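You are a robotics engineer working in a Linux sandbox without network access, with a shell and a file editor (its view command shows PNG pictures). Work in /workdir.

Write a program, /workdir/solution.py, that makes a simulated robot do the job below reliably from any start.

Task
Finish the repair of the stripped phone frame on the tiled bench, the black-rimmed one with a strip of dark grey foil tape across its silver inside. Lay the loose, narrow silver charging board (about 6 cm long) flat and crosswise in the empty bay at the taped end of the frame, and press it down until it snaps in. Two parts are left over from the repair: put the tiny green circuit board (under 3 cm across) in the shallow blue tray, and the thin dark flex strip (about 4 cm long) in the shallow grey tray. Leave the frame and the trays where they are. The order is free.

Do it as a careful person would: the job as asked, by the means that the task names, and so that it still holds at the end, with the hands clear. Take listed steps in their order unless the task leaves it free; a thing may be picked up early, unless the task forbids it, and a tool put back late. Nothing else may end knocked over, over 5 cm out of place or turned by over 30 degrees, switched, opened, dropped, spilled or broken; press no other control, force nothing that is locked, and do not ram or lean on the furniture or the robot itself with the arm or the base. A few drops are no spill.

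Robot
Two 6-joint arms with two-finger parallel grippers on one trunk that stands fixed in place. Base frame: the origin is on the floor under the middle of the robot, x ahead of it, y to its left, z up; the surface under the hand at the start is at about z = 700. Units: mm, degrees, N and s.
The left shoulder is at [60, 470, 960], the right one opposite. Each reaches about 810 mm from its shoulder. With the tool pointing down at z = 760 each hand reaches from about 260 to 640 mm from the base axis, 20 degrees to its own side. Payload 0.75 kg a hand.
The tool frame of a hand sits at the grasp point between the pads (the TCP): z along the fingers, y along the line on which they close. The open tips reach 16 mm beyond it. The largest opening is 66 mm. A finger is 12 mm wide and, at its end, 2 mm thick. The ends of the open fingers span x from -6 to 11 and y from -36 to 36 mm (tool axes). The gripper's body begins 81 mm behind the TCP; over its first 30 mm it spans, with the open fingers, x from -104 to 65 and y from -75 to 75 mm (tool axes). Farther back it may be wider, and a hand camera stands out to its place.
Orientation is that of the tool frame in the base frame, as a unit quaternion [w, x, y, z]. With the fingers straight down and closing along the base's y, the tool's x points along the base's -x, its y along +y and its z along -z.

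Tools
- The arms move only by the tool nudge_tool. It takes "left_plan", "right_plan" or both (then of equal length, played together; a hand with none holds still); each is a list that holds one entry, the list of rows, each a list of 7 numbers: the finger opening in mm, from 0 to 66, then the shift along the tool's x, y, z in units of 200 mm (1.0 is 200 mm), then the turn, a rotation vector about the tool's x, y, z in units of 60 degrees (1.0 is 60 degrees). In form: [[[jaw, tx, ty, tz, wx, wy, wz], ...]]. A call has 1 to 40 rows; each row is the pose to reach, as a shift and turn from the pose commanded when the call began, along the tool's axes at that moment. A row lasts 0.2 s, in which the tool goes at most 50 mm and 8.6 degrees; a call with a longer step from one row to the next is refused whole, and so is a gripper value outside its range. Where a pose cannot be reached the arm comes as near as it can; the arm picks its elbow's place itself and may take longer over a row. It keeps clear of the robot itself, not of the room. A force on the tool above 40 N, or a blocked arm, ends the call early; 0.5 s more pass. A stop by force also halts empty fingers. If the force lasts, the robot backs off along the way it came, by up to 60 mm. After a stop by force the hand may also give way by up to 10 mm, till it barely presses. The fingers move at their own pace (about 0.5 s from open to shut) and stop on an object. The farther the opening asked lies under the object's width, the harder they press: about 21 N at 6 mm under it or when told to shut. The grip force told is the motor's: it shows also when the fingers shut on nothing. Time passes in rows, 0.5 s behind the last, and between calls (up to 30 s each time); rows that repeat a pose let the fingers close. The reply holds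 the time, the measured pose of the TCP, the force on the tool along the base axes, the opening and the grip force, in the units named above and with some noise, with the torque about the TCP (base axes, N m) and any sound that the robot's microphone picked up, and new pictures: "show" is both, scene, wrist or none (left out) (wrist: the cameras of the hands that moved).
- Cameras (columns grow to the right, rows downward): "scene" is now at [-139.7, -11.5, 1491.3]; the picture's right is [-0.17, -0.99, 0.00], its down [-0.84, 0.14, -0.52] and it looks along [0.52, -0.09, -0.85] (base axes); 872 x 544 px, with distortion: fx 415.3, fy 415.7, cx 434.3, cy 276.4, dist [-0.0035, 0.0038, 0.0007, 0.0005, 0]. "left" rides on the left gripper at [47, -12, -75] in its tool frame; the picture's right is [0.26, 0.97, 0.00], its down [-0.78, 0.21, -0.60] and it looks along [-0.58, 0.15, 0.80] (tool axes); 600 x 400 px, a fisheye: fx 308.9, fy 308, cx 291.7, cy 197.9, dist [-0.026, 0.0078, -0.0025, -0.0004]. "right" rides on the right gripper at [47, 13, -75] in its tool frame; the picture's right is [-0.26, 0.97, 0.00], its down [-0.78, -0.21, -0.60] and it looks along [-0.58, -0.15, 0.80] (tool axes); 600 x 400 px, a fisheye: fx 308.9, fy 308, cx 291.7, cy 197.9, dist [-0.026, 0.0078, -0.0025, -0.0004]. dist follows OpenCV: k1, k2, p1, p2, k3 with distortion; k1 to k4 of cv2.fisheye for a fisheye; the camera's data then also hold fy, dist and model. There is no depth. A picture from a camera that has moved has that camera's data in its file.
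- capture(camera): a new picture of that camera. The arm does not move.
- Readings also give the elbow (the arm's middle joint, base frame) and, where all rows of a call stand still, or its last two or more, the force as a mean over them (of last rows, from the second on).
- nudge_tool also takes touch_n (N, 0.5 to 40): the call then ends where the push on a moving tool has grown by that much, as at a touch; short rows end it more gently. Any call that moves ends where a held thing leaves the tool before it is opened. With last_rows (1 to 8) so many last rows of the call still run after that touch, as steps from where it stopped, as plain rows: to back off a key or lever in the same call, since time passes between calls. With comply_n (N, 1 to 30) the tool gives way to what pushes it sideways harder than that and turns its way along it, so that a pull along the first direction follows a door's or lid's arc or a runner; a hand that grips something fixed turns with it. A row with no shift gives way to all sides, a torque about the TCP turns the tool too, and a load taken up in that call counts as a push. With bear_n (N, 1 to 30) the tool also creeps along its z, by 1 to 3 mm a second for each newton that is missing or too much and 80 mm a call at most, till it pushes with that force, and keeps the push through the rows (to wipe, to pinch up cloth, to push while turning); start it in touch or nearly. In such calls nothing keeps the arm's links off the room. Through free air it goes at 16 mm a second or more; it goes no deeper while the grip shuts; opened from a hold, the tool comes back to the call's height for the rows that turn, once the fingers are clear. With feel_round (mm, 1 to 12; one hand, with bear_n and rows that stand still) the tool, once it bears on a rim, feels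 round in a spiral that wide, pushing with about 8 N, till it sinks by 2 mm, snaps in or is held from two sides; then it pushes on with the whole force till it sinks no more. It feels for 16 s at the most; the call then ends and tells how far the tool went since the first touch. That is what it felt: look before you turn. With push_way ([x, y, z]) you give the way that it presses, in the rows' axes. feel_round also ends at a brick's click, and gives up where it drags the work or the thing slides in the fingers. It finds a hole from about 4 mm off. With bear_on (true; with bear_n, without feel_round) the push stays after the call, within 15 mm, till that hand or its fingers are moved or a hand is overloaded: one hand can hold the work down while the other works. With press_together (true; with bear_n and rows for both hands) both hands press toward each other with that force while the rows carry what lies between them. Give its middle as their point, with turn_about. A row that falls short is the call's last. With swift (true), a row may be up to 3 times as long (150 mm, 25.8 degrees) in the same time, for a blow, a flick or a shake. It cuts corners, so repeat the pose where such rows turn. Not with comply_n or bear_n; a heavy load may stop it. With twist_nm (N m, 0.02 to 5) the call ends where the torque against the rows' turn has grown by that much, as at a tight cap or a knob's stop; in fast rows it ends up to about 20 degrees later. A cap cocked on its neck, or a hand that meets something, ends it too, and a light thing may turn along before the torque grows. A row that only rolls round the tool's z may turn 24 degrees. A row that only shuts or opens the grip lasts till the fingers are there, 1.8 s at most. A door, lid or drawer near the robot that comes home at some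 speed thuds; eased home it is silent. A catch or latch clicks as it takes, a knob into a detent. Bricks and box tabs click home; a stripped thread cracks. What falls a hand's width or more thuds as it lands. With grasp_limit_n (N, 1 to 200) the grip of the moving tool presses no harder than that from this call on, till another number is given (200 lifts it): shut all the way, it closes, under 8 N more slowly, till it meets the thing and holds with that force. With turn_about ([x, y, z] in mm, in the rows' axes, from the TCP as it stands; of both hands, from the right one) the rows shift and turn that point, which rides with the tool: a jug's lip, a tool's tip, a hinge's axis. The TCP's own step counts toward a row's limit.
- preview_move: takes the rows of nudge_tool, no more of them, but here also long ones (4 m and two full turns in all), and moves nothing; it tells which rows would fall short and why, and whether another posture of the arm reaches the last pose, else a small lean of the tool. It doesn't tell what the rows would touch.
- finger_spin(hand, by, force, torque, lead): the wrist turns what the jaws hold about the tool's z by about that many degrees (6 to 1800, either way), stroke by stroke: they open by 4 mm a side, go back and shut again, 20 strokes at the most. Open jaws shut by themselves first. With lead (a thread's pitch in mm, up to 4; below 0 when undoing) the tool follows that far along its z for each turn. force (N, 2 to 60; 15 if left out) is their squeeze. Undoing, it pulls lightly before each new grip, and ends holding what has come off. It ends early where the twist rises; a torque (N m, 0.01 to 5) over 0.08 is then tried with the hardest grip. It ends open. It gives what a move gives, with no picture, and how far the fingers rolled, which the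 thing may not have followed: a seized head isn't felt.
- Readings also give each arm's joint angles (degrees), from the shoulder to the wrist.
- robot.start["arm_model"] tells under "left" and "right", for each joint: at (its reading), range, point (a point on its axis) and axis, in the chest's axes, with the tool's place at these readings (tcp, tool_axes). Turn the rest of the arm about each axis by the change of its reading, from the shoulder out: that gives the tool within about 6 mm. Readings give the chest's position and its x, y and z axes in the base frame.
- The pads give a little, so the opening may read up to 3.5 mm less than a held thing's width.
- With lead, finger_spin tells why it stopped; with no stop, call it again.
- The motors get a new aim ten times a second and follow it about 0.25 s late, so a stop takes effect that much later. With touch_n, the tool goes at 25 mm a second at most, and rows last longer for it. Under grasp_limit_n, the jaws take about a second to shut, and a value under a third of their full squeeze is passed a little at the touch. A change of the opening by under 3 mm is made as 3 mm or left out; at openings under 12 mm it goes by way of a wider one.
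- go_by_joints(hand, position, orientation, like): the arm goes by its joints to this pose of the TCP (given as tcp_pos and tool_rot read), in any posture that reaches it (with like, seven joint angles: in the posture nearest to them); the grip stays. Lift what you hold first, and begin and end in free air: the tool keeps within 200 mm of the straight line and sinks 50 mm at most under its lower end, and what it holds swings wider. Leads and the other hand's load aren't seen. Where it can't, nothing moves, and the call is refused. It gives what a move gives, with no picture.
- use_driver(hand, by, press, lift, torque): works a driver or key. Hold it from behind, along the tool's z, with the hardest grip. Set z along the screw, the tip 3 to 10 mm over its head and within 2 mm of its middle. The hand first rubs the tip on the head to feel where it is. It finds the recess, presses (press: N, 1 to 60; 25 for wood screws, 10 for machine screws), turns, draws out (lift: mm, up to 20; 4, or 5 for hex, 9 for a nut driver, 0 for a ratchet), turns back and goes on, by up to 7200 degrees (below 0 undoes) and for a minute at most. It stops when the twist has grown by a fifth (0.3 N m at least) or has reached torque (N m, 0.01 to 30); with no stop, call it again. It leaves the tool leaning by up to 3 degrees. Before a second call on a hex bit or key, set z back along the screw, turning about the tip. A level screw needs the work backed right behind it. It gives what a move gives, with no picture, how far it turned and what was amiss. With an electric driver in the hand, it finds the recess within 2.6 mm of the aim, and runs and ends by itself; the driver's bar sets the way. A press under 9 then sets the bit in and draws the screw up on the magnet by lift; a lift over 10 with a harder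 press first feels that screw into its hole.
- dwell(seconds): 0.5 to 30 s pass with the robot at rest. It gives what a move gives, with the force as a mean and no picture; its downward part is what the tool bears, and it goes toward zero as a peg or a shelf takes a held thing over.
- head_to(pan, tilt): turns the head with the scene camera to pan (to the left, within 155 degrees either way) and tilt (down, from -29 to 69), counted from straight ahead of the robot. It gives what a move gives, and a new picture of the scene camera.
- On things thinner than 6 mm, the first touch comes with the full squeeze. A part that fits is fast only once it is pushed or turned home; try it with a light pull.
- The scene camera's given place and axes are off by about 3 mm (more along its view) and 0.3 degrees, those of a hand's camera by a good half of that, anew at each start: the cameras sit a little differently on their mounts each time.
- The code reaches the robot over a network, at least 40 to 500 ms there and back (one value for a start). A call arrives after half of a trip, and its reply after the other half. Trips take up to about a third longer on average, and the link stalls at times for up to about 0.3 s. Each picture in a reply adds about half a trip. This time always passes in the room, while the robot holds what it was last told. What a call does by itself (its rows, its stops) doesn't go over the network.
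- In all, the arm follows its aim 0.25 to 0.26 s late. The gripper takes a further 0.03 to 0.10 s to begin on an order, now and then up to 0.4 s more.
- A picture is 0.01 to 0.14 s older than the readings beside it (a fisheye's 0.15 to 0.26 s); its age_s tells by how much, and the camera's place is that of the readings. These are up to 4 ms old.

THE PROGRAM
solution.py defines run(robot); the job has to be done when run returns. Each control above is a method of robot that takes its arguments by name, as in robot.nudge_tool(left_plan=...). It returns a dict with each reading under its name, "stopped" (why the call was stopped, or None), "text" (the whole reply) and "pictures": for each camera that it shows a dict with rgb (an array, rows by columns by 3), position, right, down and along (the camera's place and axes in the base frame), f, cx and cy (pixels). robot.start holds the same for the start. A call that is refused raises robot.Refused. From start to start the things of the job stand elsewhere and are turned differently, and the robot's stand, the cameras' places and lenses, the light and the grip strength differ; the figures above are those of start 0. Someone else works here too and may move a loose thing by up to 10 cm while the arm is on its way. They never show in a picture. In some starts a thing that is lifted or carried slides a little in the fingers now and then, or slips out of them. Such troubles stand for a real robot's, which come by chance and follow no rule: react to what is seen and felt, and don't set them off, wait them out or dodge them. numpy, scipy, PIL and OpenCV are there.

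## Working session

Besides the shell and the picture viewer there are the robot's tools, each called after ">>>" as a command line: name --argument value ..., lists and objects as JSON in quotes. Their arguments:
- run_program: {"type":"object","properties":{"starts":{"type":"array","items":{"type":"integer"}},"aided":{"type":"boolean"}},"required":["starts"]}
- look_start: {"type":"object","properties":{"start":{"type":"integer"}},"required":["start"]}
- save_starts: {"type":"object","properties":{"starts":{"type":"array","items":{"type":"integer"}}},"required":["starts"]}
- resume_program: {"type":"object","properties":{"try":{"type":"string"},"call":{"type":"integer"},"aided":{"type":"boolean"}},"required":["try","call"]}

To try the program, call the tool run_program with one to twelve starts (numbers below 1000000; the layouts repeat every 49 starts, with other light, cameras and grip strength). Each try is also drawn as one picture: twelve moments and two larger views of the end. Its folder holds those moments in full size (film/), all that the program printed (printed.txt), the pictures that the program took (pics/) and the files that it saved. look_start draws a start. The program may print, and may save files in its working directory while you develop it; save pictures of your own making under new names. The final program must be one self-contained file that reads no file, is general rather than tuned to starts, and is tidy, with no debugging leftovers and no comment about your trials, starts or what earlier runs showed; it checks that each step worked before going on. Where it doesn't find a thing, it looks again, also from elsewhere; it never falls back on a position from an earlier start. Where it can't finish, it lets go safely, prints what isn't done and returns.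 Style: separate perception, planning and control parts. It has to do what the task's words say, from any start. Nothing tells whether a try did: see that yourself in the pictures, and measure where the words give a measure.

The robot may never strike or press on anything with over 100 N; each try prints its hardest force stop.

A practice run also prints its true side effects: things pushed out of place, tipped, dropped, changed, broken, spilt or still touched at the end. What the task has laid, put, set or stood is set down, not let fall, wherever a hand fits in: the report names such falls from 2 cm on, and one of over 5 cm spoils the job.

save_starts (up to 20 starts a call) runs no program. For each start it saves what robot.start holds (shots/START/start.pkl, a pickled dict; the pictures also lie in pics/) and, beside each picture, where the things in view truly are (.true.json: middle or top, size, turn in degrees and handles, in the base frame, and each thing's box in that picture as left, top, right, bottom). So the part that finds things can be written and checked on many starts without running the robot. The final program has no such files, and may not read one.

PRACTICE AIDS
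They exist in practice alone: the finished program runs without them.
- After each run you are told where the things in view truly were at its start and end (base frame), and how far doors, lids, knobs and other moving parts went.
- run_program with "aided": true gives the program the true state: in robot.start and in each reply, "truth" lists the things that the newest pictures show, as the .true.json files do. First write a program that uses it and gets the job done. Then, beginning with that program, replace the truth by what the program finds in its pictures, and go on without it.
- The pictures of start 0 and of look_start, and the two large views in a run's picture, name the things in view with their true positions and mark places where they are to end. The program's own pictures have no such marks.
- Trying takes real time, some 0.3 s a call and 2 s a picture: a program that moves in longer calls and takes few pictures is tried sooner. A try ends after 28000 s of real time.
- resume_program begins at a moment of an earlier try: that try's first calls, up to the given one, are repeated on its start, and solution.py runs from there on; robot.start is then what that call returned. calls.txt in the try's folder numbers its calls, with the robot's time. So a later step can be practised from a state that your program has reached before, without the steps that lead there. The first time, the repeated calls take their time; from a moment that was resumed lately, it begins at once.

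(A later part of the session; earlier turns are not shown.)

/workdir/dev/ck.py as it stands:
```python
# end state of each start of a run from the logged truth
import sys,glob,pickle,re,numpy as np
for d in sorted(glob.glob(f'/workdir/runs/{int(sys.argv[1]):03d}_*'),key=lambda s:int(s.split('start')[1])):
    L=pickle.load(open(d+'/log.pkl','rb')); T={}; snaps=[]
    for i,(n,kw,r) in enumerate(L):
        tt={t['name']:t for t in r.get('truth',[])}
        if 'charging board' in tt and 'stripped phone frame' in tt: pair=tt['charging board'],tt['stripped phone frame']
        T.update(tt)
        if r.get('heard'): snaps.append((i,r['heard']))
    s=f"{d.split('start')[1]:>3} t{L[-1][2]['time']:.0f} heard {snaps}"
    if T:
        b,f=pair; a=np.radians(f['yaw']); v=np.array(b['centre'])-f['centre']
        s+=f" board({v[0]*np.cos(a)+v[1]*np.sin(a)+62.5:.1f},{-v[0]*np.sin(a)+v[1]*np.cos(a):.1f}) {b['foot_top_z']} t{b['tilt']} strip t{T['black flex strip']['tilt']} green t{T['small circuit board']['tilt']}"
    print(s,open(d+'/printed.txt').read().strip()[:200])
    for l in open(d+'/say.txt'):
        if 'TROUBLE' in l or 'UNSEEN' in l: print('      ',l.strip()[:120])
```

>>> run_program --starts '[47,96,145]' --aided true

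```text
start 47: the program ran to its end; ended at 573 s after 233 calls; force stops 0; side effects: none; picture: runs/058_start47/film.png
truly, at the start (base frame, mm): stripped phone frame middle [410.0, -50.0, 703.0], turned -90.0 degrees; small circuit board middle [298.0, 243.0, 701.0], turned 49.0 degrees; board tray top [491.0, 163.0, 702.0], turned 91.0 degrees; black flex strip middle [311.0, -130.0, 701.0], turned -41.0 degrees; scrap tray top [456.0, -249.0, 702.0], turned 86.0 degrees; grey scrap tray middle [456.0, -249.0, 712.0], turned 86.0 degrees; foil tape strip middle [394.0, -12.0, 702.0], turned -90.0 degrees; foil tape tail middle [414.0, -12.0, 702.0], turned to -0.2 degrees (shut 0.0, open 100.0); foil tape tail middle [430.0, -12.0, 702.0], turned to 0.2 degrees (shut 0.0, open 100.0); blue board tray middle [491.0, 163.0, 712.0], turned 91.0 degrees; charging board middle [370.0, 80.0, 702.0], turned -90.0 degrees; empty red can middle [566.0, 404.0, 768.0], turned -132.0 degrees; white backlight panel middle [667.0, 276.0, 713.0], turned -128.0 degrees; small ivory phone shell middle [679.0, 251.0, 709.0], turned -95.0 degrees; gold phone back cover middle [809.0, -268.0, 961.0], turned -147.0 degrees; half-peeled display middle [692.0, 304.0, 712.0], turned -122.0 degrees
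truly, at the end (base frame, mm): stripped phone frame middle [407.0, -48.0, 703.0], turned -91.0 degrees; small circuit board middle [491.0, 166.0, 703.0], turned -140.0 degrees; board tray top [491.0, 164.0, 702.0], turned 91.0 degrees; black flex strip middle [459.0, -253.0, 702.0], turned 22.0 degrees; scrap tray top [459.0, -249.0, 702.0], turned 86.0 degrees; grey scrap tray middle [459.0, -249.0, 712.0], turned 86.0 degrees; empty red can middle [566.0, 404.0, 768.0], turned -132.0 degrees; blue board tray middle [491.0, 164.0, 712.0], turned 91.0 degrees; charging board middle [408.0, 15.0, 704.0], turned -90.0 degrees; foil tape strip middle [391.0, -9.0, 702.0], turned -91.0 degrees; foil tape tail middle [411.0, -10.0, 702.0], turned to -0.2 degrees (shut 0.0, open 100.0); foil tape tail middle [427.0, -10.0, 702.0], turned to 0.2 degrees (shut 0.0, open 100.0); gold phone back cover middle [809.0, -268.0, 961.0], turned -147.0 degrees; white backlight panel middle [667.0, 276.0, 713.0], turned -128.0 degrees
truly, parts that move: foil tape tail turns from 0 (shut) to 100 (open) degrees: -0.2 at the start, -0.2 to -0.2 on the way, -0.2 at the end; foil tape tail turns from 0 (shut) to 100 (open) degrees: 0.2 at the start, 0.2 to 0.2 on the way, 0.2 at the end; curved tweezers arm turns from 0 (shut) to 4 (open) degrees: -0 at the start, -0 to -0 on the way, -0 at the end; near board catch slides from 0 (shut) to 1 (open) mm: -0 at the start, -0 to -0 on the way, -0 at the end; far board catch slides from 0 (shut) to 1 (open) mm: -0 at the start, -0 to 0.6 on the way, -0 at the end; foil tape tail turns from 0 (shut) to 100 (open) degrees: -0.2 at the start, -0.2 to -0.2 on the way, -0.2 at the end; foil tape tail turns from 0 (shut) to 100 (open) degrees: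 0.2 at the start, 0.2 to 0.2 on the way, 0.2 at the end; foil tape tail turns from 0 (shut) to 100 (open) degrees: -0.2 at the start, -0.2 to -0.2 on the way, -0.2 at the end

start 96: the program ran to its end; ended at 517 s after 206 calls; force stops 0; side effects: none; picture: runs/058_start96/film.png
truly, at the start (base frame, mm): stripped phone frame middle [410.0, -50.0, 703.0], turned -90.0 degrees; small circuit board middle [298.0, 243.0, 701.0], turned 49.0 degrees; board tray top [491.0, 163.0, 702.0], turned 91.0 degrees; black flex strip middle [311.0, -130.0, 701.0], turned -41.0 degrees; scrap tray top [456.0, -249.0, 702.0], turned 86.0 degrees; charging board middle [370.0, 80.0, 702.0], turned -90.0 degrees; blue board tray middle [491.0, 163.0, 712.0], turned 91.0 degrees; foil tape strip middle [394.0, -12.0, 702.0], turned -90.0 degrees; foil tape tail middle [414.0, -12.0, 702.0], turned to -0.2 degrees (shut 0.0, open 100.0); foil tape tail middle [430.0, -12.0, 702.0], turned to 0.2 degrees (shut 0.0, open 100.0); grey scrap tray middle [456.0, -249.0, 712.0], turned 86.0 degrees; empty red can middle [566.0, 404.0, 768.0], turned -132.0 degrees; white backlight panel middle [667.0, 276.0, 713.0], turned -128.0 degrees; small ivory phone shell middle [679.0, 251.0, 709.0], turned -95.0 degrees; black phone back cover middle [709.0, 217.0, 702.0], turned -52.0 degrees; half-peeled display middle [692.0, 304.0, 712.0], turned -122.0 degrees
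truly, at the end (base frame, mm): stripped phone frame middle [407.0, -48.0, 703.0], turned -91.0 degrees; small circuit board middle [491.0, 169.0, 703.0], turned -143.0 degrees; board tray top [492.0, 164.0, 702.0], turned 91.0 degrees; black flex strip middle [456.0, -253.0, 703.0], turned 25.0 degrees; scrap tray top [458.0, -249.0, 702.0], turned 86.0 degrees; grey scrap tray middle [458.0, -249.0, 712.0], turned 86.0 degrees; empty red can middle [566.0, 404.0, 768.0], turned -132.0 degrees; blue board tray middle [492.0, 164.0, 712.0], turned 91.0 degrees; charging board middle [407.0, 15.0, 704.0], turned -89.0 degrees; foil tape strip middle [391.0, -10.0, 702.0], turned -91.0 degrees; foil tape tail middle [411.0, -10.0, 702.0], turned to -0.2 degrees (shut 0.0, open 100.0); foil tape tail middle [427.0, -10.0, 702.0], turned to 0.2 degrees (shut 0.0, open 100.0); gold phone back cover middle [809.0, -268.0, 961.0], turned -147.0 degrees; white backlight panel middle [667.0, 276.0, 713.0], turned -128.0 degrees
truly, parts that move: foil tape tail turns from 0 (shut) to 100 (open) degrees: -0.2 at the start, -0.2 to -0.2 on the way, -0.2 at the end; foil tape tail turns from 0 (shut) to 100 (open) degrees: 0.2 at the start, 0.2 to 0.2 on the way, 0.2 at the end; near board catch slides from 0 (shut) to 1 (open) mm: -0 at the start, -0 to 0.1 on the way, -0 at the end; far board catch slides from 0 (shut) to 1 (open) mm: -0 at the start, -0 to -0 on the way, -0 at the end; foil tape tail turns from 0 (shut) to 100 (open) degrees: -0.2 at the start, -0.2 to -0.2 on the way, -0.2 at the end; foil tape tail turns from 0 (shut) to 100 (open) degrees: 0.2 at the start, 0.2 to 0.2 on the way, 0.2 at the end; foil tape tail turns from 0 (shut) to 100 (open) degrees: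 -0.2 at the start, -0.2 to -0.2 on the way, -0.2 at the end; foil tape tail turns from 0 (shut) to 100 (open) degrees: 0.2 at the start, 0.2 to 0.2 on the way, 0.2 at the end

start 145: the program ran to its end; ended at 464 s after 183 calls; force stops 0; side effects: none; picture: runs/058_start145/film.png
truly, at the start (base frame, mm): stripped phone frame middle [410.0, -50.0, 703.0], turned -90.0 degrees; small circuit board middle [298.0, 243.0, 701.0], turned 49.0 degrees; board tray top [491.0, 163.0, 702.0], turned 91.0 degrees; black flex strip middle [311.0, -130.0, 701.0], turned -41.0 degrees; scrap tray top [456.0, -249.0, 702.0], turned 86.0 degrees; grey scrap tray middle [456.0, -249.0, 712.0], turned 86.0 degrees; foil tape strip middle [394.0, -12.0, 702.0], turned -90.0 degrees; foil tape tail middle [414.0, -12.0, 702.0], turned to -0.2 degrees (shut 0.0, open 100.0); foil tape tail middle [430.0, -12.0, 702.0], turned to 0.2 degrees (shut 0.0, open 100.0); blue board tray middle [491.0, 163.0, 712.0], turned 91.0 degrees; empty red can middle [566.0, 404.0, 768.0], turned -132.0 degrees; charging board middle [370.0, 80.0, 702.0], turned -90.0 degrees; white backlight panel middle [667.0, 276.0, 713.0], turned -128.0 degrees; small ivory phone shell middle [679.0, 251.0, 709.0], turned -95.0 degrees; white tablet back cover middle [681.0, 322.0, 707.0], turned -89.0 degrees; half-peeled display middle [692.0, 304.0, 712.0], turned -122.0 degrees
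truly, at the end (base frame, mm): stripped phone frame middle [409.0, -50.0, 703.0], turned -89.0 degrees; small circuit board middle [487.0, 161.0, 703.0], turned -109.0 degrees; board tray top [491.0, 162.0, 702.0], turned 91.0 degrees; black flex strip middle [456.0, -252.0, 702.0], turned 24.0 degrees; scrap tray top [458.0, -249.0, 702.0], turned 86.0 degrees; grey scrap tray middle [458.0, -249.0, 712.0], turned 86.0 degrees; empty red can middle [566.0, 404.0, 768.0], turned -132.0 degrees; blue board tray middle [491.0, 162.0, 712.0], turned 91.0 degrees; foil tape strip middle [393.0, -12.0, 702.0], turned -89.0 degrees; foil tape tail middle [413.0, -12.0, 702.0], turned to -0.2 degrees (shut 0.0, open 100.0); foil tape tail middle [429.0, -11.0, 702.0], turned to 0.2 degrees (shut 0.0, open 100.0); charging board middle [408.0, 13.0, 704.0], turned -90.0 degrees; gold phone back cover middle [809.0, -268.0, 961.0], turned -147.0 degrees; white backlight panel middle [667.0, 276.0, 713.0], turned -128.0 degrees
truly, parts that move: foil tape tail turns from 0 (shut) to 100 (open) degrees: -0.2 at the start, -0.2 to -0.2 on the way, -0.2 at the end; foil tape tail turns from 0 (shut) to 100 (open) degrees: 0.2 at the start, 0.2 to 0.2 on the way, 0.2 at the end; near board catch slides from 0 (shut) to 1 (open) mm: -0 at the start, -0 to -0 on the way, -0 at the end; far board catch slides from 0 (shut) to 1 (open) mm: -0 at the start, -0 to -0 on the way, -0 at the end; foil tape tail turns from 0 (shut) to 100 (open) degrees: -0.2 at the start, -0.2 to -0.2 on the way, -0.2 at the end; foil tape tail turns from 0 (shut) to 100 (open) degrees: 0.2 at the start, 0.2 to 0.2 on the way, 0.2 at the end; foil tape tail turns from 0 (shut) to 100 (open) degrees: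 0.2 at the start, 0.2 to 0.2 on the way, 0.2 at the end
```

```bash
cd /workdir; python3 - <<'E'
import cv2,numpy as np
ims=[]
for n in ['038_left','041_left','051_left','070_left','089_left','113_left']:
    im=cv2.imread(f'runs/057_start47/pics/{n}.png'); cv2.putText(im,n,(5,20),0,0.7,(0,0,255),2); ims.append(im)
cv2.imwrite('/tmp/v.png',np.vstack([np.hstack(ims[i:i+3]) for i in (0,3)]))
E
```

```text
(no output)
```

View /tmp/v.png

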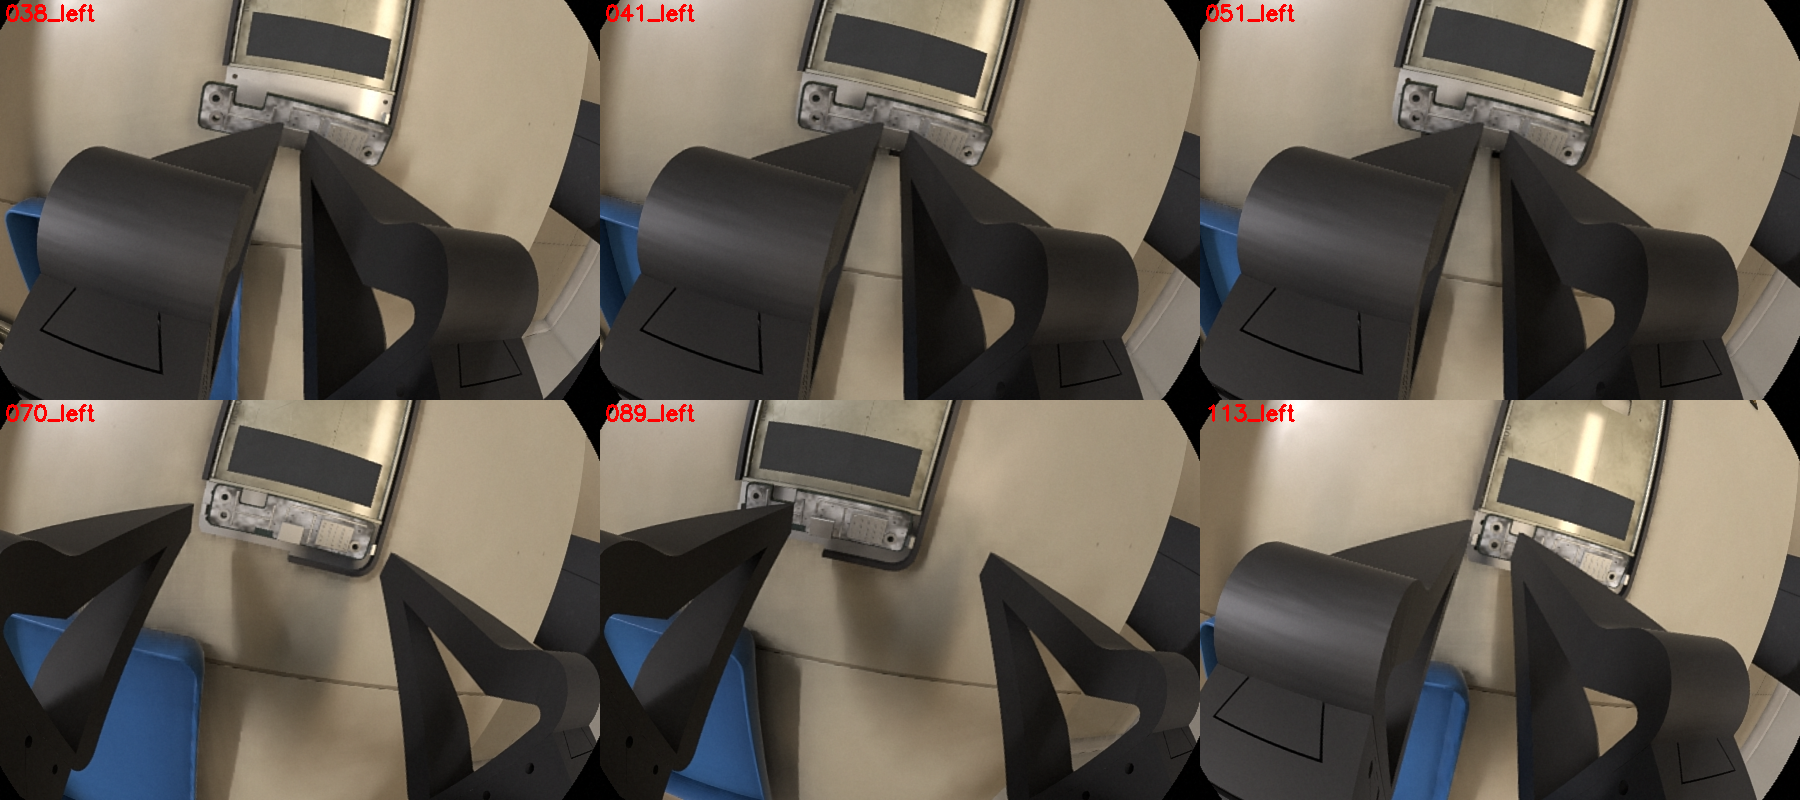

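```bash
cd /workdir; python3 dev/ck.py 058; cat dev/say.sh; grep -E "over bay|press|inspect|on end|roll|lower" runs/058_start47/say.txt | cut -c1-230 | head -70
```

```text
 47 t573 heard [(60, 'snap')] board(-0.5,-0.1) [702.0, 706.0] t0 strip t0 green t0 
 96 t517 heard [(64, 'snap')] board(-0.5,-1.1) [702.0, 706.0] t0 strip t0 green t0 
145 t464 heard [(46, 'snap')] board(-0.5,0.1) [702.0, 706.0] t0 strip t0 green t0 
#!/bin/sh
# say.sh RUN_START [grep -v pattern]
d=$(python3 -c "import glob;a='$1'.split('_');print(sorted(glob.glob(f'/workdir/runs/{int(a[0]):03d}_'+(f'start{a[1]}' if len(a)>1 else '*')))[0])")
grep -Ev "${2:-survey|likeness|\] move|locate|settled|creep|\] edge|\] down|merit}" $d/say.txt | sed -e 's/np.float64(\([^)]*\))/\1/g' -e 's/\([0-9]\.[0-9]\)[0-9]\{3,\}/\1/g' -e "s/Hold(side='\(.\)[a-z]*', grip=Grip(x=[^,]*, y=[^,]*, z=[^,]*, yaw=\([^,]*\), width=\([^,]*\),[^)]*)/\1 g\2 w\3/" -e 's/  */ /g' | cut -c1-170
[6] inspect [-41.14  66.81  -1.5 ] 0.99
[25] roll 9.58 0.82 0.68
[28] roll 8.68 0.82 0.71
[28] over bay [ 5.37  4.52 24.57] -4.64 T -4.5 5.0 z[726.0, 731.0] yaw-5.0 tilt1 []
[30] roll 7.6 0.82 0.71
[30] over bay [ 0.54 -1.6  13.99] 0.02 T 1.5 0.0 z[715.0, 720.0] yaw0.0 tilt1 []
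[33] lower [-0.56  0.62 -5.28  0.13  0.16  0.05]
[34] lower [-0.35  0.22 -4.98  0.11  0.17  0.14]
[35] lower [-0.35  0.22 -4.78  0.11  0.17  0.14]
[36] lower [-0.91  0.1  -4.36  0.03  0.21 -0.19]
[37] lower [ 0.48 -0.   -1.96  0.04 -0.11 -0.16]
[38] lower [ 1.25 -0.96  0.57 -0.19 -0.36 -0.14]
[39] roll 6.45 0.82 0.77
[39] over bay [-1.23  0.97  6.12] 0.0 T -0.5 -2.0 z[707.0, 712.0] yaw0.0 tilt1 [('far ', -0.0)]
[42] roll 6.22 0.82 0.77
[42] over bay [ 1.01  0.14 10.69] 0.14 T 0.5 1.0 z[711.0, 717.0] yaw0.0 tilt2 []
[45] lower [-0.81  0.94 -5.05  0.09  0.23  0.  ]
[46] lower [-0.39  0.47 -4.81 -0.16  0.13 -0.07]
[47] lower [ 0.03  0.15 -3.59 -0.24  0.05 -0.06]
[48] lower [-0.39  0.17 -3.01 -0.16  0.13 -0.07]
[49] lower [-0.71  0.45 -2.8  -0.25  0.21 -0.08]
[50] lower [ 0.66  0.06 -0.09 -0.24 -0.13 -0.2 ]
[51] roll 6.13 0.82 0.75
[51] over bay [-0.49 -0.04  6.36] 0.09 T 0.5 -1.0 z[707.0, 712.0] yaw0.0 tilt1 [('far ', -0.0)]
[52] lower [-0.24  0.5  -3.64 -0.18 -0.18 -0.1 ]
[53] lower [-0.8   0.91 -3.65 -0.1   0.06 -0.12]
[54] lower [-0.8   0.81 -3.45 -0.1   0.06 -0.12]
[55] lower [-0.91  0.82 -3.15 -0.09  0.05 -0.21]
[56] lower [-0.59  0.3  -1.64 -0.17 -0.03 -0.2 ]
[57] lower [-0.59  0.2  -1.24 -0.17 -0.03 -0.2 ]
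[58] lower [-0.69  0.74 -0.86 -0.01 -0.03 -0.2 ]
[59] lower [-0.67  0.76 -0.67  0.08 -0.11 -0.19]
[60] lower [-0.65  0.68 -0.58  0.16 -0.18 -0.18]
[61] press 10.0 [ 2.16 -3.4   9.06] 703.6 T 0.5 -0.1 z[702.0, 707.0] yaw1.0 tilt2 [('far ', 0.6)]
[62] pressed [ 0.3  -0.84 -0.07  0.08 -0.44 -0.32] [-4.6  3.7  1.9] T 0.5 -0.1 z[702.0, 707.0] yaw1.0 tilt2 [('far ', 0.6)]
[67] inspect [0.35 0.16 0.17] 0.93
[67] inspect [0.35 0.16 0.17] 0.93
[67] inspect [0.35 0.16 0.17] 0.93
```

```bash
cd /workdir; cat build.sh; sed -n 1,90p dev/spy.py 2>/dev/null | cut -c1-200; ls dev
```

```text
#!/bin/sh
cd /workdir; cat src/[a-g]_*.py dev/dbg.py $1 > solution.py; python3 -m py_compile solution.py
DS.py
S.py
_all.py
ba.py
base.py
calls.py
cam.py
ck.py
course.py
dbg.py
ds
ds2
e1.py
e10.py
e11.py
e12.py
e13.py
e14.py
e15.py
e16.py
e17.py
e18.py
e19.py
e2.py
e20.py
e21.py
e22.py
e25.py
e26.py
e3.py
e4.py
e5.py
e6.py
e7.py
e8.py
e9.py
ed.py
ed2.py
edge.py
final.py
final_v7_solution.py
fit.py
h.py
jm.py
jr.py
jr2.py
kin.py
lay.pkl
lg.py
main.py
mkds.py
mklay.py
mktray.py
mont.py
mv.py
ov.pkl
rect.py
replay.py
rp.py
say.sh
sub.py
t.py
t10.py
t11.py
t12.py
t13.py
t14.py
t15.py
t16.py
t17.py
t18.py
t19.py
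t2.py
t20.py
t21.py
t22.py
t23.py
t24.py
t25.py
t26.py
t27.py
t28.py
t29.py
t3.py
t30.py
t31.py
t32.py
t33.py
t34.py
t35.py
t36.py
t37.py
t38.py
t39.py
t4.py
t40.py
t41.py
t42.py
t43.py
t44.py
t45.py
t46.py
t47.py
t48.py
t49.py
t5.py
t50.py
t51.py
t52.py
t53.py
t54.py
t55.py
t56.py
t57.py
t58.py
t59.py
t6.py
t60.py
t60a.py
t61.py
t62.py
t7.py
t8.py
t9.py
tmp.pkl
trials.py
v1.py
views.py
```

```bash
cd /workdir; for r in $(seq 30 58); do ls runs/$(printf %03d $r)_*/log.pkl >/dev/null 2>&1 && timeout 100 python3 dev/ck.py $r 2>/dev/null | grep -v '^      ' | sed "s/^/$r:/" | cut -c1-110; done > /tmp/all_ck.txt; wc -l /tmp/all_ck.txt; echo "no snap:"; grep -v snap /tmp/all_ck.txt | cut -c1-110; echo "snap but not seated:"; grep snap /tmp/all_ck.txt | grep -v "702.0, 706.0" | cut -c1-120; echo pops; grep pop /tmp/all_ck.txt
```

```text
173 /tmp/all_ck.txt
no snap:
30:  0 t186 heard [] board(2.5,-3.0) [701.0, 711.0] t10 strip t0 green t0 the charging board is not where it w
31:  4 t155 heard [] board(-59.4,-41.2) [700.0, 704.0] t0 strip t0 green t0 
32:  0 t232 heard [] board(0.5,-0.1) [702.0, 709.0] t8 strip t0 green t0 the charging board is not where it wa
32:  7 t155 heard [] board(-16.4,83.1) [700.0, 704.0] t0 strip t0 green t0 the charging board is not where it 
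33:  4 t225 heard [] board(-59.4,-41.2) [700.0, 704.0] t0 strip t0 green t0 
34:  4 t182 heard [] board(-59.4,-41.2) [700.0, 704.0] t0 strip t0 green t0 
35:  0 t207 heard [] board(30.9,74.9) [700.0, 704.0] t0 strip t0 green t0 the charging board is not where it w
35:  3 t255 heard [] board(0.7,-3.2) [702.0, 710.0] t4 strip t0 green t0 the fingers do not hold the charging 
35:  7 t274 heard [] board(-1.5,4.9) [700.0, 709.0] t7 strip t0 green t0 the left arm was stopped: stopped in 
36:  0 t647 heard [] board(29.0,70.9) [700.0, 704.0] t0 strip t0 green t0 
36:  3 t599 heard [] board(-26.0,128.7) [700.0, 704.0] t0 strip t0 green t0 
36:  7 t474 heard [] board(-25.8,71.9) [700.0, 704.0] t0 strip t0 green t0 
38:Not done: putting the green board in the blue tray (the green board is nowhere to be seen).
39: 12 t1008 heard [] board(-100.9,62.3) [700.0, 704.0] t0 strip t0 green t0 cur 2.611111111111111 [8, 1, 0, 2
39:all 2.111111111111111 [2, 2, 3, 6, 1, 1, 0, 2, 4, 0, 2, 3, 2, 0, 1, 2, 2, 5]
39:dither 2.6666666666666665 [2, 0, 0, 1, 8, 3, 1
39: 17 t910 heard [] board(209.8,68.3) [700.0, 704.0] t0 strip t0 green t0 cur 3.7222222222222223 [1, 1, 4, 6,
39:all 1.1666666666666667 [2, 3, 2, 0, 0, 1, 1, 3, 0, 1, 0, 1, 0, 0, 1, 1, 4, 1]
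39:dither 2.1666666666666665 [1, 0, 0, 3, 3, 1,
40:  2 t1694 heard [] board(156.6,92.5) [700.0, 704.0] t0 strip t0 green t0 a 4.46 412224581574238731448778
40:ad 4.54 884214183674641362234787
40:ai 3.54 822223115572161123653557
40:wdi 4.29 333538143455751823238548
40:wdm 4.08 421825442383821213246788
40: 12 t1656 heard [] board(-100.9,62.3) [700.0, 704.0] t0 strip t0 green t0 a 4.29 311153188558324758313558
40:ad 4.04 421113335778146218238665
40:ai 3.33 324324168458211220432445
40:wdi 3.58 213472235886411461622422
40:wdm 4.42 451823882187174186261742
40: 17 t1692 heard [] board(209.8,68.3) [700.0, 704.0] t0 strip t0 green t0 a 4.25 433466561685122243346648
40:ad 3.71 254224432755233131174856
40:ai 4.67 338656306888213154448277
40:wdi 4.21 464422361784176111815388
40:wdm 3.88 125443814468112345344367
41: 14 t1595 heard [] board(41.8,-143.1) [700.0, 704.0] t0 strip t0 green t0 Not done: putting the charging bo
43: 28 t1449 heard [] board(-14.0,34.4) [700.0, 710.0] t22 strip t0 green t0 Not done: putting the charging bo
44:  3 t646 heard [] board(7.9,-23.0) [705.0, 709.0] t0 strip t0 green t0 
44:  9 t536 heard [] board(-5.0,43.9) [700.0, 706.0] t3 strip t0 green t0 
44: 12 t591 heard [] board(-18.2,28.3) [700.0, 706.0] t8 strip t0 green t0 
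44: 17 t471 heard [] board(-14.5,35.8) [699.0, 708.0] t175 strip t0 green t0 
44: 25 t562 heard [] board(-19.8,14.6) [700.0, 710.0] t6 strip t0 green t0 
44: 28 t576 heard [] board(-12.7,32.8) [700.0, 706.0] t8 strip t0 green t0 
45: 12 t458 heard [] board(-17.7,-28.3) [700.0, 710.0] t26 strip t0 green t0 the charging board is not where i
45: 20 t610 heard [] board(-14.7,25.8) [700.0, 706.0] t8 strip t0 green t0 the charging board is not where it 
45: 24 t633 heard [] board(26.6,-15.1) [702.0, 710.0] t4 strip t0 green t0 the phone frame is not where it was
46: 25 t1391 heard [] board(-18.9,22.6) [700.0, 704.0] t0 strip t0 green t0 dropped
47:  5 t535 heard [] board(26.8,36.3) [700.0, 715.0] t13 strip t0 green t0 
47:  9 t507 heard [] board(-2.6,41.9) [700.0, 706.0] t3 strip t0 green t0 
47: 14 t547 heard [] board(-31.7,16.9) [700.0, 704.0] t180 strip t0 green t0 
47: 20 t587 heard [] board(-12.5,30.3) [700.0, 708.0] t4 strip t0 green t0 
47: 24 t590 heard [] board(46.6,42.0) [700.0, 713.0] t9 strip t0 green t0 
47: 74 t397 heard [] board(-21.8,-37.1) [700.0, 704.0] t180 strip t0 green t0 
54:119 t2487 heard [] board(-21.4,-31.9) [700.0, 704.0] t0 strip t0 green t0 Not done: putting the charging bo
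snap but not seated:
42: 11 t654 heard [(80, 'snap'), (82, 'pop'), (83, 'snap')] board(0.6,0.5) [702.0, 705.0] t0 strip t0 green t0
48: 33 t344 heard [(47, 'snap')] board(0.1,-0.6) [702.0, 705.0] t0 strip t0 green t0 
53:103 t700 heard [(107, 'snap'), (108, 'pop'), (109, 'snap')] board(-0.6,-0.7) [702.0, 705.0] t0 strip t0 gre
pops
42: 11 t654 heard [(80, 'snap'), (82, 'pop'), (83, 'snap')] board(0.6,0.5) [702.0, 705.0] t0 strip t0 green t0
53:103 t700 heard [(107, 'snap'), (108, 'pop'), (109, 'snap')] board(-0.6,-0.7) [702.0, 705.0] t0 strip t0 gre
```

```bash
cd /workdir; cat dev/dbg.py; grep -n "def bay_place" -A12 src/e_plan.py; grep -n "BOARD_ENDS" -B1 -A6 src/e_plan.py; grep -n "def plan_press" -A32 src/e_plan.py
```

```text
import pickle as _pk
np.set_printoptions(precision=2, suppress=True, linewidth=200)
LOG=[]
def trace(*a):
    a=[round(float(x),2) if isinstance(x,(float,np.floating)) else (f'{x.shape.name}({x.x:.1f},{x.y:.1f},{x.yaw:.1f})' if isinstance(x,Place) else x) for x in a]
    print(f'[{len(LOG)}]',*a,file=open('say.txt','a'))
def truth(r,name):
    for t in r.get('truth',[]):
        if t['name']==name: return t
class Spy:
    def __init__(s,robot): s._r=robot; s.start=robot.start; s.Refused=robot.Refused; LOG.append(('start',None,robot.start))
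    def __getattr__(s,n):
        f=getattr(s._r,n)
        def g(**kw):
            r=f(**kw); LOG.append((n,kw,r))
            if r.get('stopped'): trace('STOPPED',r['stopped'])
            extra=[l for l in r.get('text','').split('\n') if 'sound' in l or 'click' in l or 'heard' in l]
            if extra: trace('SOUND',extra)
            return r
        return g
def dump(): _pk.dump(LOG,open('log.pkl','wb'))
def tr(A):
    t=truth(A.reply,'charging board'); f=truth(A.reply,'stripped phone frame')
    c=[(x['name'][:4],x['now']) for x in A.reply.get('truth',[]) if 'catch' in x['name']]
    if not(t and f): return c
    d=(np.array(t['centre'])-f['centre'])@yawed(f['yaw'])
    return f"T {d[0]+62.5:.1f} {d[1]:.1f} z{t['foot_top_z']} yaw{wrap(t['yaw']-f['yaw'],180)} tilt{t['tilt']} {c}"
TNAME={STRIP:'black flex strip',GREEN:'small circuit board',BOARD:'charging board',FRAME:'stripped phone frame',BLUE_TRAY:'blue board tray',GREY_TRAY:'grey scrap tray'}
YO={STRIP:-22,GREEN:-6,BOARD:90}
def tinfo(A,shape):
    t=truth(A.reply,TNAME[shape.thing])
    return '' if not t else f"T({t['centre'][0]},{t['centre'][1]},{t['centre'][2]},y{wrap(t['yaw']+YO.get(shape.thing,0)):.0f},t{t['tilt']})"
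def terr(A,p):
    t=truth(A.reply,TNAME[p.shape.thing])
    if not t: return ''
    return f"err({p.x-t['centre'][0]:.1f},{p.y-t['centre'][1]:.1f},{wrap(p.yaw-t['yaw']-YO.get(p.shape.thing,0)):.0f})"+('' if p.shape is p.shape.thing else ' VARIANT')
233:def bay_place(frame):
234-    """Where the charging board belongs: crosswise in the bay, its socket toward the frame's end."""
235-    x, y, z = frame.point(*BAY)
236-    return Place(BOARD, x, y, frame.yaw + 90.0, z)
237-
238-
239-def plan_press(world, chains, board, grips, miss):
240-    """The hold for pressing one end of the charging board, and the same hold on the bare bench next to it.
241-
242-    miss(side, tip, rot) tells how far that hand is from a pose now.
243-    """
244-    options = []
245-    for cost, hold in plan_holds(world, chains, board, grips, (BOARD, FRAME)):
57-OVERHANGS.update({STRIP_BACK: OVERHANGS[STRIP].mirrored(), GREEN_BACK: OVERHANGS[GREEN].mirrored()})
58:BOARD_ENDS = [[Grip(24.5 * end, 0.0, 1.25, 90.0, 0.0, 2.0, flip_cost=6.0),
59-               Grip(22.5 * end, 0.0, 1.25, 0.0, 0.0, 2.7, 2.0)] for end in (-1, 1)]
60-BAY = (-62.5, -0.1, 1.5)   # the middle of the bay's floor, in the frame's own axes
61-BITE = 3.0                 # how far under the bench's top the fingers reach beside its edge
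62-FINGER_TAPER = 19.0        # degrees by which a finger's narrow side slants
63-TRAY_FLOOR = 2.0
64-MAX_STRETCH = 588.0
239:def plan_press(world, chains, board, grips, miss):
240-    """The hold for pressing one end of the charging board, and the same hold on the bare bench next to it.
241-
242-    miss(side, tip, rot) tells how far that hand is from a pose now.
243-    """
244-    options = []
245-    for cost, hold in plan_holds(world, chains, board, grips, (BOARD, FRAME)):
246-        way = miss(hold.side, *hold.pose(board))
247-        cost += np.linalg.norm(way[:3]) / 50 + np.linalg.norm(way[3:]) / 10
248-        for x, y in ((np.sign(hold.grip.x) * 49.0, 0.0), (hold.grip.x, 26.0), (0.0, 26.0)):
249-            beside = replace(hold, grip=replace(hold.grip, x=x, y=y, z=BENCH_Z - board.z))
250-            strain = world.strain(chains[hold.side], beside, board, (BOARD, FRAME))
251-            options.append((cost + np.hypot(x - hold.grip.x, y) / 30 + strain, hold, beside))
252-    if not cheapest_first(options):
253-        raise Trouble("neither hand reaches the end of the charging board")
254-    return cheapest_first(options)[0][1:]
255-
256-
257-def plan_travel(world, chain, joints, tip, rot, height, points, ignore):
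258-    """The corners of a way to a pose, crossing at the lowest height from height on that leaves room for points.
259-
260-    Rather than climb over the robot's stand, the way bends away from it.
261-    """
262-    start, facing, _ = chain.forward(joints)
263-    for level in BENCH_Z + np.array([rise for rise in (14, 22, 35, 50, 70, 100, 145, 200) if rise >= height]):
264-        corners = [(np.r_[start[:2], max(start[2], level)], facing), (np.r_[tip[:2], max(tip[2], level)], rot)]
265-        begin = chain.posture(*corners[0])
266-        poses = [chain.forward(step)[:2] for step in chain.straight(joints if begin is None else begin, *corners[1])]
267-        bodies = [at + points @ turned.T for at, turned in poses]
268-        rooms = [world.room(body, ignore) for body in bodies]
269-        if min(rooms) > 8:
270-            break
271-        k = 1 + int(np.argmin(rooms[1:]))
```

```bash
cd /workdir; cat > solution.py <<'E'
import numpy as np
def run(robot):
    r=robot.start
    print('heard',r.get('heard'),'tcp',r['left_tcp_pos'],'rot',r['left_tool_rot'],'force',r['left_force'],r.get('left_mean force'),'gap',r['left_finger_gap'])
    for t in r.get('truth',[]):
        if any(k in t['name'] for k in('charging','stripped','catch')): print(t)
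E
echo ok
```

```text
ok
```

>>> resume_program --try "057_start47" --call 40 --aided true

```text
start 47: the program ran to its end; ended at 94 s after 0 calls; force stops 0; side effects: charging board is still touched; picture: runs/059_start47/film.png
truly, at the start (base frame, mm): stripped phone frame middle [410.0, -50.0, 703.0], turned -90.0 degrees; small circuit board middle [298.0, 243.0, 701.0], turned 49.0 degrees; board tray top [491.0, 163.0, 702.0], turned 91.0 degrees; black flex strip middle [311.0, -130.0, 701.0], turned -41.0 degrees; scrap tray top [456.0, -249.0, 702.0], turned 86.0 degrees; grey scrap tray middle [456.0, -249.0, 712.0], turned 86.0 degrees; foil tape strip middle [394.0, -12.0, 702.0], turned -90.0 degrees; foil tape tail middle [414.0, -12.0, 702.0], turned to -0.2 degrees (shut 0.0, open 100.0); foil tape tail middle [430.0, -12.0, 702.0], turned to 0.2 degrees (shut 0.0, open 100.0); blue board tray middle [491.0, 163.0, 712.0], turned 91.0 degrees; charging board middle [370.0, 80.0, 702.0], turned -90.0 degrees; empty red can middle [566.0, 404.0, 768.0], turned -132.0 degrees; white backlight panel middle [667.0, 276.0, 713.0], turned -128.0 degrees; small ivory phone shell middle [679.0, 251.0, 709.0], turned -95.0 degrees; gold phone back cover middle [809.0, -268.0, 961.0], turned -147.0 degrees; half-peeled display middle [692.0, 304.0, 712.0], turned -122.0 degrees
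truly, at the end (base frame, mm): stripped phone frame middle [410.0, -50.0, 703.0], turned -90.0 degrees; small circuit board middle [298.0, 243.0, 701.0], turned 49.0 degrees; board tray top [491.0, 163.0, 702.0], turned 91.0 degrees; black flex strip middle [311.0, -130.0, 701.0], turned -41.0 degrees; scrap tray top [456.0, -249.0, 702.0], turned 86.0 degrees; charging board middle [410.0, 13.0, 711.0], turned -90.0 degrees; foil tape tail middle [414.0, -12.0, 702.0], turned to -0.2 degrees (shut 0.0, open 100.0); foil tape strip middle [394.0, -12.0, 702.0], turned -90.0 degrees; foil tape tail middle [430.0, -12.0, 702.0], turned to 0.2 degrees (shut 0.0, open 100.0); blue board tray middle [491.0, 163.0, 712.0], turned 91.0 degrees; grey scrap tray middle [456.0, -249.0, 712.0], turned 86.0 degrees; small ivory phone shell middle [679.0, 251.0, 709.0], turned -95.0 degrees; black phone back cover middle [709.0, 217.0, 702.0], turned -52.0 degrees; white backlight panel middle [667.0, 276.0, 713.0], turned -128.0 degrees; half-peeled display middle [692.0, 304.0, 712.0], turned -122.0 degrees; white tablet back cover middle [681.0, 322.0, 707.0], turned -89.0 degrees
truly, parts that move: foil tape tail turns from 0 (shut) to 100 (open) degrees: -0.2 at the start, -0.2 to -0.2 on the way, -0.2 at the end; foil tape tail turns from 0 (shut) to 100 (open) degrees: 0.2 at the start, 0.2 to 0.2 on the way, 0.2 at the end; curved tweezers arm turns from 0 (shut) to 4 (open) degrees: -0 at the start, -0 to -0 on the way, -0 at the end
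heard None tcp [411.5, 23.4, 726.8] rot [0.109, 0.727, -0.67, 0.109] force [-2.3, 4.1, 4.4] [-4.21, 4.98, 4.67] gap 7.7
{'name': 'stripped phone frame', 'centre': [410.0, -50.0, 703.0], 'size': [150.0, 72.0, 6.0], 'yaw': -90.0, 'tilt': 0, 'foot_top_z': [700.0, 705.0]}
{'name': 'charging board', 'centre': [410.0, 13.0, 711.0], 'size': [16.0, 62.0, 4.0], 'yaw': -90.0, 'tilt': 15, 'foot_top_z': [706.0, 715.0]}
```

>>> resume_program --try "057_start47" --call 46 --aided true

```text
start 47: the program ran to its end; ended at 102 s after 0 calls; force stops 0; side effects: phone frame is still touched; charging board is still touched; picture: runs/060_start47/film.png
truly, at the start (base frame, mm): stripped phone frame middle [410.0, -50.0, 703.0], turned -90.0 degrees; small circuit board middle [298.0, 243.0, 701.0], turned 49.0 degrees; board tray top [491.0, 163.0, 702.0], turned 91.0 degrees; black flex strip middle [311.0, -130.0, 701.0], turned -41.0 degrees; scrap tray top [456.0, -249.0, 702.0], turned 86.0 degrees; grey scrap tray middle [456.0, -249.0, 712.0], turned 86.0 degrees; foil tape strip middle [394.0, -12.0, 702.0], turned -90.0 degrees; foil tape tail middle [414.0, -12.0, 702.0], turned to -0.2 degrees (shut 0.0, open 100.0); foil tape tail middle [430.0, -12.0, 702.0], turned to 0.2 degrees (shut 0.0, open 100.0); blue board tray middle [491.0, 163.0, 712.0], turned 91.0 degrees; charging board middle [370.0, 80.0, 702.0], turned -90.0 degrees; empty red can middle [566.0, 404.0, 768.0], turned -132.0 degrees; white backlight panel middle [667.0, 276.0, 713.0], turned -128.0 degrees; small ivory phone shell middle [679.0, 251.0, 709.0], turned -95.0 degrees; gold phone back cover middle [809.0, -268.0, 961.0], turned -147.0 degrees; half-peeled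 display middle [692.0, 304.0, 712.0], turned -122.0 degrees
truly, at the end (base frame, mm): stripped phone frame middle [410.0, -49.0, 703.0], turned -90.0 degrees; small circuit board middle [298.0, 243.0, 701.0], turned 49.0 degrees; black flex strip middle [311.0, -130.0, 701.0], turned -41.0 degrees; scrap tray top [456.0, -249.0, 702.0], turned 86.0 degrees; charging board middle [410.0, 12.0, 707.0], turned -90.0 degrees; foil tape tail middle [414.0, -11.0, 702.0], turned to -0.2 degrees (shut 0.0, open 100.0); foil tape strip middle [394.0, -11.0, 702.0], turned -90.0 degrees; foil tape tail middle [430.0, -11.0, 702.0], turned to 0.2 degrees (shut 0.0, open 100.0); blue board tray middle [491.0, 163.0, 712.0], turned 91.0 degrees; grey scrap tray middle [456.0, -249.0, 712.0], turned 86.0 degrees; small ivory phone shell middle [679.0, 251.0, 709.0], turned -95.0 degrees; black phone back cover middle [709.0, 217.0, 702.0], turned -52.0 degrees; white backlight panel middle [667.0, 276.0, 713.0], turned -128.0 degrees; half-peeled display middle [692.0, 304.0, 712.0], turned -122.0 degrees; white tablet back cover middle [681.0, 322.0, 707.0], turned -89.0 degrees; empty red can middle [566.0, 404.0, 768.0], turned -132.0 degrees
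truly, parts that move: foil tape tail turns from 0 (shut) to 100 (open) degrees: -0.2 at the start, -0.2 to -0.2 on the way, -0.2 at the end; foil tape tail turns from 0 (shut) to 100 (open) degrees: 0.2 at the start, 0.2 to 0.2 on the way, 0.2 at the end; foil tape tail turns from 0 (shut) to 100 (open) degrees: -0.2 at the start, -0.2 to -0.2 on the way, -0.2 at the end; foil tape tail turns from 0 (shut) to 100 (open) degrees: 0.2 at the start, 0.2 to 0.2 on the way, 0.2 at the end
heard None tcp [411.7, 23.3, 723.2] rot [0.108, 0.726, -0.67, 0.111] force [-8.1, 10.2, 7.4] [-7.19, 8.05, 7.28] gap 7.7
{'name': 'stripped phone frame', 'centre': [410.0, -49.0, 703.0], 'size': [150.0, 72.0, 6.0], 'yaw': -90.0, 'tilt': 0, 'foot_top_z': [700.0, 706.0]}
{'name': 'charging board', 'centre': [410.0, 12.0, 707.0], 'size': [16.0, 62.0, 4.0], 'yaw': -90.0, 'tilt': 15, 'foot_top_z': [703.0, 711.0]}
```

>>> resume_program --try "057_start47" --call 49 --aided true

```text
start 47: the program ran to its end; ended at 107 s after 0 calls; force stops 0; side effects: charging board is still touched; phone frame is still touched; picture: runs/061_start47/film.png
truly, at the start (base frame, mm): stripped phone frame middle [410.0, -50.0, 703.0], turned -90.0 degrees; small circuit board middle [298.0, 243.0, 701.0], turned 49.0 degrees; board tray top [491.0, 163.0, 702.0], turned 91.0 degrees; black flex strip middle [311.0, -130.0, 701.0], turned -41.0 degrees; scrap tray top [456.0, -249.0, 702.0], turned 86.0 degrees; grey scrap tray middle [456.0, -249.0, 712.0], turned 86.0 degrees; foil tape strip middle [394.0, -12.0, 702.0], turned -90.0 degrees; foil tape tail middle [414.0, -12.0, 702.0], turned to -0.2 degrees (shut 0.0, open 100.0); foil tape tail middle [430.0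, -12.0, 702.0], turned to 0.2 degrees (shut 0.0, open 100.0); blue board tray middle [491.0, 163.0, 712.0], turned 91.0 degrees; charging board middle [370.0, 80.0, 702.0], turned -90.0 degrees; empty red can middle [566.0, 404.0, 768.0], turned -132.0 degrees; white backlight panel middle [667.0, 276.0, 713.0], turned -128.0 degrees; small ivory phone shell middle [679.0, 251.0, 709.0], turned -95.0 degrees; gold phone back cover middle [809.0, -268.0, 961.0], turned -147.0 degrees; half-peeled display middle [692.0, 304.0, 712.0], turned -122.0 degrees
truly, at the end (base frame, mm): stripped phone frame middle [408.0, -47.0, 703.0], turned -91.0 degrees; small circuit board middle [298.0, 243.0, 701.0], turned 49.0 degrees; black flex strip middle [311.0, -130.0, 701.0], turned -41.0 degrees; scrap tray top [456.0, -249.0, 702.0], turned 86.0 degrees; charging board middle [409.0, 13.0, 705.0], turned -90.0 degrees; foil tape tail middle [413.0, -9.0, 702.0], turned to -0.2 degrees (shut 0.0, open 100.0); foil tape strip middle [393.0, -9.0, 702.0], turned -91.0 degrees; foil tape tail middle [429.0, -9.0, 702.0], turned to 0.2 degrees (shut 0.0, open 100.0); blue board tray middle [491.0, 163.0, 712.0], turned 91.0 degrees; grey scrap tray middle [456.0, -249.0, 712.0], turned 86.0 degrees; small ivory phone shell middle [679.0, 251.0, 709.0], turned -95.0 degrees; black phone back cover middle [709.0, 217.0, 702.0], turned -52.0 degrees; white backlight panel middle [667.0, 276.0, 713.0], turned -128.0 degrees; half-peeled display middle [692.0, 304.0, 712.0], turned -122.0 degrees; white tablet back cover middle [681.0, 322.0, 707.0], turned -89.0 degrees; empty red can middle [566.0, 404.0, 768.0], turned -132.0 degrees
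truly, parts that move: foil tape tail turns from 0 (shut) to 100 (open) degrees: -0.2 at the start, -0.2 to -0.2 on the way, -0.2 at the end; foil tape tail turns from 0 (shut) to 100 (open) degrees: 0.2 at the start, 0.2 to 0.2 on the way, 0.2 at the end; foil tape tail turns from 0 (shut) to 100 (open) degrees: -0.2 at the start, -0.2 to -0.2 on the way, -0.2 at the end; foil tape tail turns from 0 (shut) to 100 (open) degrees: 0.2 at the start, 0.2 to 0.2 on the way, 0.2 at the end; foil tape tail turns from 0 (shut) to 100 (open) degrees: -0.2 at the start, -0.2 to -0.2 on the way, -0.2 at the end; foil tape tail turns from 0 (shut) to 100 (open) degrees: 0.2 at the start, 0.2 to 0.2 on the way, 0.2 at the end; foil tape tail turns from 0 (shut) to 100 (open) degrees: 0.2 at the start, 0.2 to 0.2 on the way, 0.2 at the end
heard None tcp [410.8, 24.3, 721.0] rot [0.108, 0.727, -0.669, 0.11] force [-7.3, 7.5, 22.7] [5.14, -5.86, 23.73] gap 7.7
{'name': 'stripped phone frame', 'centre': [408.0, -47.0, 703.0], 'size': [150.0, 72.0, 6.0], 'yaw': -91.0, 'tilt': 0, 'foot_top_z': [700.0, 706.0]}
{'name': 'charging board', 'centre': [409.0, 13.0, 705.0], 'size': [16.0, 62.0, 4.0], 'yaw': -90.0, 'tilt': 13, 'foot_top_z': [702.0, 709.0]}
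```

>>> resume_program --try "057_start47" --call 54 --aided true

```text
start 47: the program ran to its end; ended at 116 s after 0 calls; force stops 0; side effects: none; picture: runs/062_start47/film.png
truly, at the start (base frame, mm): stripped phone frame middle [410.0, -50.0, 703.0], turned -90.0 degrees; small circuit board middle [298.0, 243.0, 701.0], turned 49.0 degrees; board tray top [491.0, 163.0, 702.0], turned 91.0 degrees; black flex strip middle [311.0, -130.0, 701.0], turned -41.0 degrees; scrap tray top [456.0, -249.0, 702.0], turned 86.0 degrees; grey scrap tray middle [456.0, -249.0, 712.0], turned 86.0 degrees; foil tape strip middle [394.0, -12.0, 702.0], turned -90.0 degrees; foil tape tail middle [414.0, -12.0, 702.0], turned to -0.2 degrees (shut 0.0, open 100.0); foil tape tail middle [430.0, -12.0, 702.0], turned to 0.2 degrees (shut 0.0, open 100.0); blue board tray middle [491.0, 163.0, 712.0], turned 91.0 degrees; charging board middle [370.0, 80.0, 702.0], turned -90.0 degrees; empty red can middle [566.0, 404.0, 768.0], turned -132.0 degrees; white backlight panel middle [667.0, 276.0, 713.0], turned -128.0 degrees; small ivory phone shell middle [679.0, 251.0, 709.0], turned -95.0 degrees; gold phone back cover middle [809.0, -268.0, 961.0], turned -147.0 degrees; half-peeled display middle [692.0, 304.0, 712.0], turned -122.0 degrees
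truly, at the end (base frame, mm): stripped phone frame middle [407.0, -46.0, 703.0], turned -90.0 degrees; small circuit board middle [298.0, 243.0, 701.0], turned 49.0 degrees; board tray top [491.0, 163.0, 702.0], turned 91.0 degrees; black flex strip middle [311.0, -130.0, 701.0], turned -41.0 degrees; scrap tray top [456.0, -249.0, 702.0], turned 86.0 degrees; charging board middle [407.0, 14.0, 705.0], turned -90.0 degrees; far board catch middle [439.0, 16.0, 703.0], slid to 0.8 (shut 0.0, open 1.0); near board catch middle [374.0, 16.0, 703.0], slid to 0.8 (shut 0.0, open 1.0); foil tape tail middle [411.0, -8.0, 702.0], turned to -0.2 degrees (shut 0.0, open 100.0); foil tape strip middle [391.0, -8.0, 702.0], turned -90.0 degrees; foil tape tail middle [427.0, -8.0, 702.0], turned to 0.2 degrees (shut 0.0, open 100.0); blue board tray middle [491.0, 163.0, 712.0], turned 91.0 degrees; grey scrap tray middle [456.0, -249.0, 712.0], turned 86.0 degrees; small ivory phone shell middle [679.0, 251.0, 709.0], turned -95.0 degrees; black phone back cover middle [709.0, 217.0, 702.0], turned -52.0 degrees; white backlight panel middle [667.0, 276.0, 713.0], turned -128.0 degrees
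truly, parts that move: foil tape tail turns from 0 (shut) to 100 (open) degrees: -0.2 at the start, -0.2 to -0.2 on the way, -0.2 at the end; foil tape tail turns from 0 (shut) to 100 (open) degrees: 0.2 at the start, 0.2 to 0.2 on the way, 0.2 at the end; foil tape tail turns from 0 (shut) to 100 (open) degrees: -0.2 at the start, -0.2 to -0.2 on the way, -0.2 at the end; foil tape tail turns from 0 (shut) to 100 (open) degrees: 0.2 at the start, 0.2 to 0.2 on the way, 0.2 at the end; foil tape tail turns from 0 (shut) to 100 (open) degrees: -0.2 at the start, -0.2 to -0.2 on the way, -0.2 at the end; foil tape tail turns from 0 (shut) to 100 (open) degrees: 0.2 at the start, 0.2 to 0.2 on the way, 0.2 at the end; foil tape tail turns from 0 (shut) to 100 (open) degrees: 0.2 at the start, 0.2 to 0.2 on the way, 0.2 at the end; foil tape tail turns from 0 (shut) to 100 (open) degrees: -0.2 at the start, -0.2 to -0.2 on the way, -0.2 at the end
heard None tcp [410.4, 25.4, 738.0] rot [0.13, 0.728, -0.663, 0.12] force [-3.4, 4.5, -2.3] [-4.02, 4.15, -2.5] gap 66.0
{'name': 'stripped phone frame', 'centre': [407.0, -46.0, 703.0], 'size': [150.0, 72.0, 6.0], 'yaw': -90.0, 'tilt': 0, 'foot_top_z': [700.0, 705.0]}
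{'name': 'charging board', 'centre': [407.0, 14.0, 705.0], 'size': [16.0, 62.0, 4.0], 'yaw': -90.0, 'tilt': 5, 'foot_top_z': [703.0, 708.0]}
{'name': 'far board catch', 'centre': [439.0, 16.0, 703.0], 'moves': 'slides', 'axis': [1.0, 0.0, 0.0], 'now': 0.8, 'shut_open': [0.0, 1.0]}
{'name': 'near board catch', 'centre': [374.0, 16.0, 703.0], 'moves': 'slides', 'axis': [-1.0, 0.0, 0.0], 'now': 0.8, 'shut_open': [0.0, 1.0]}
```

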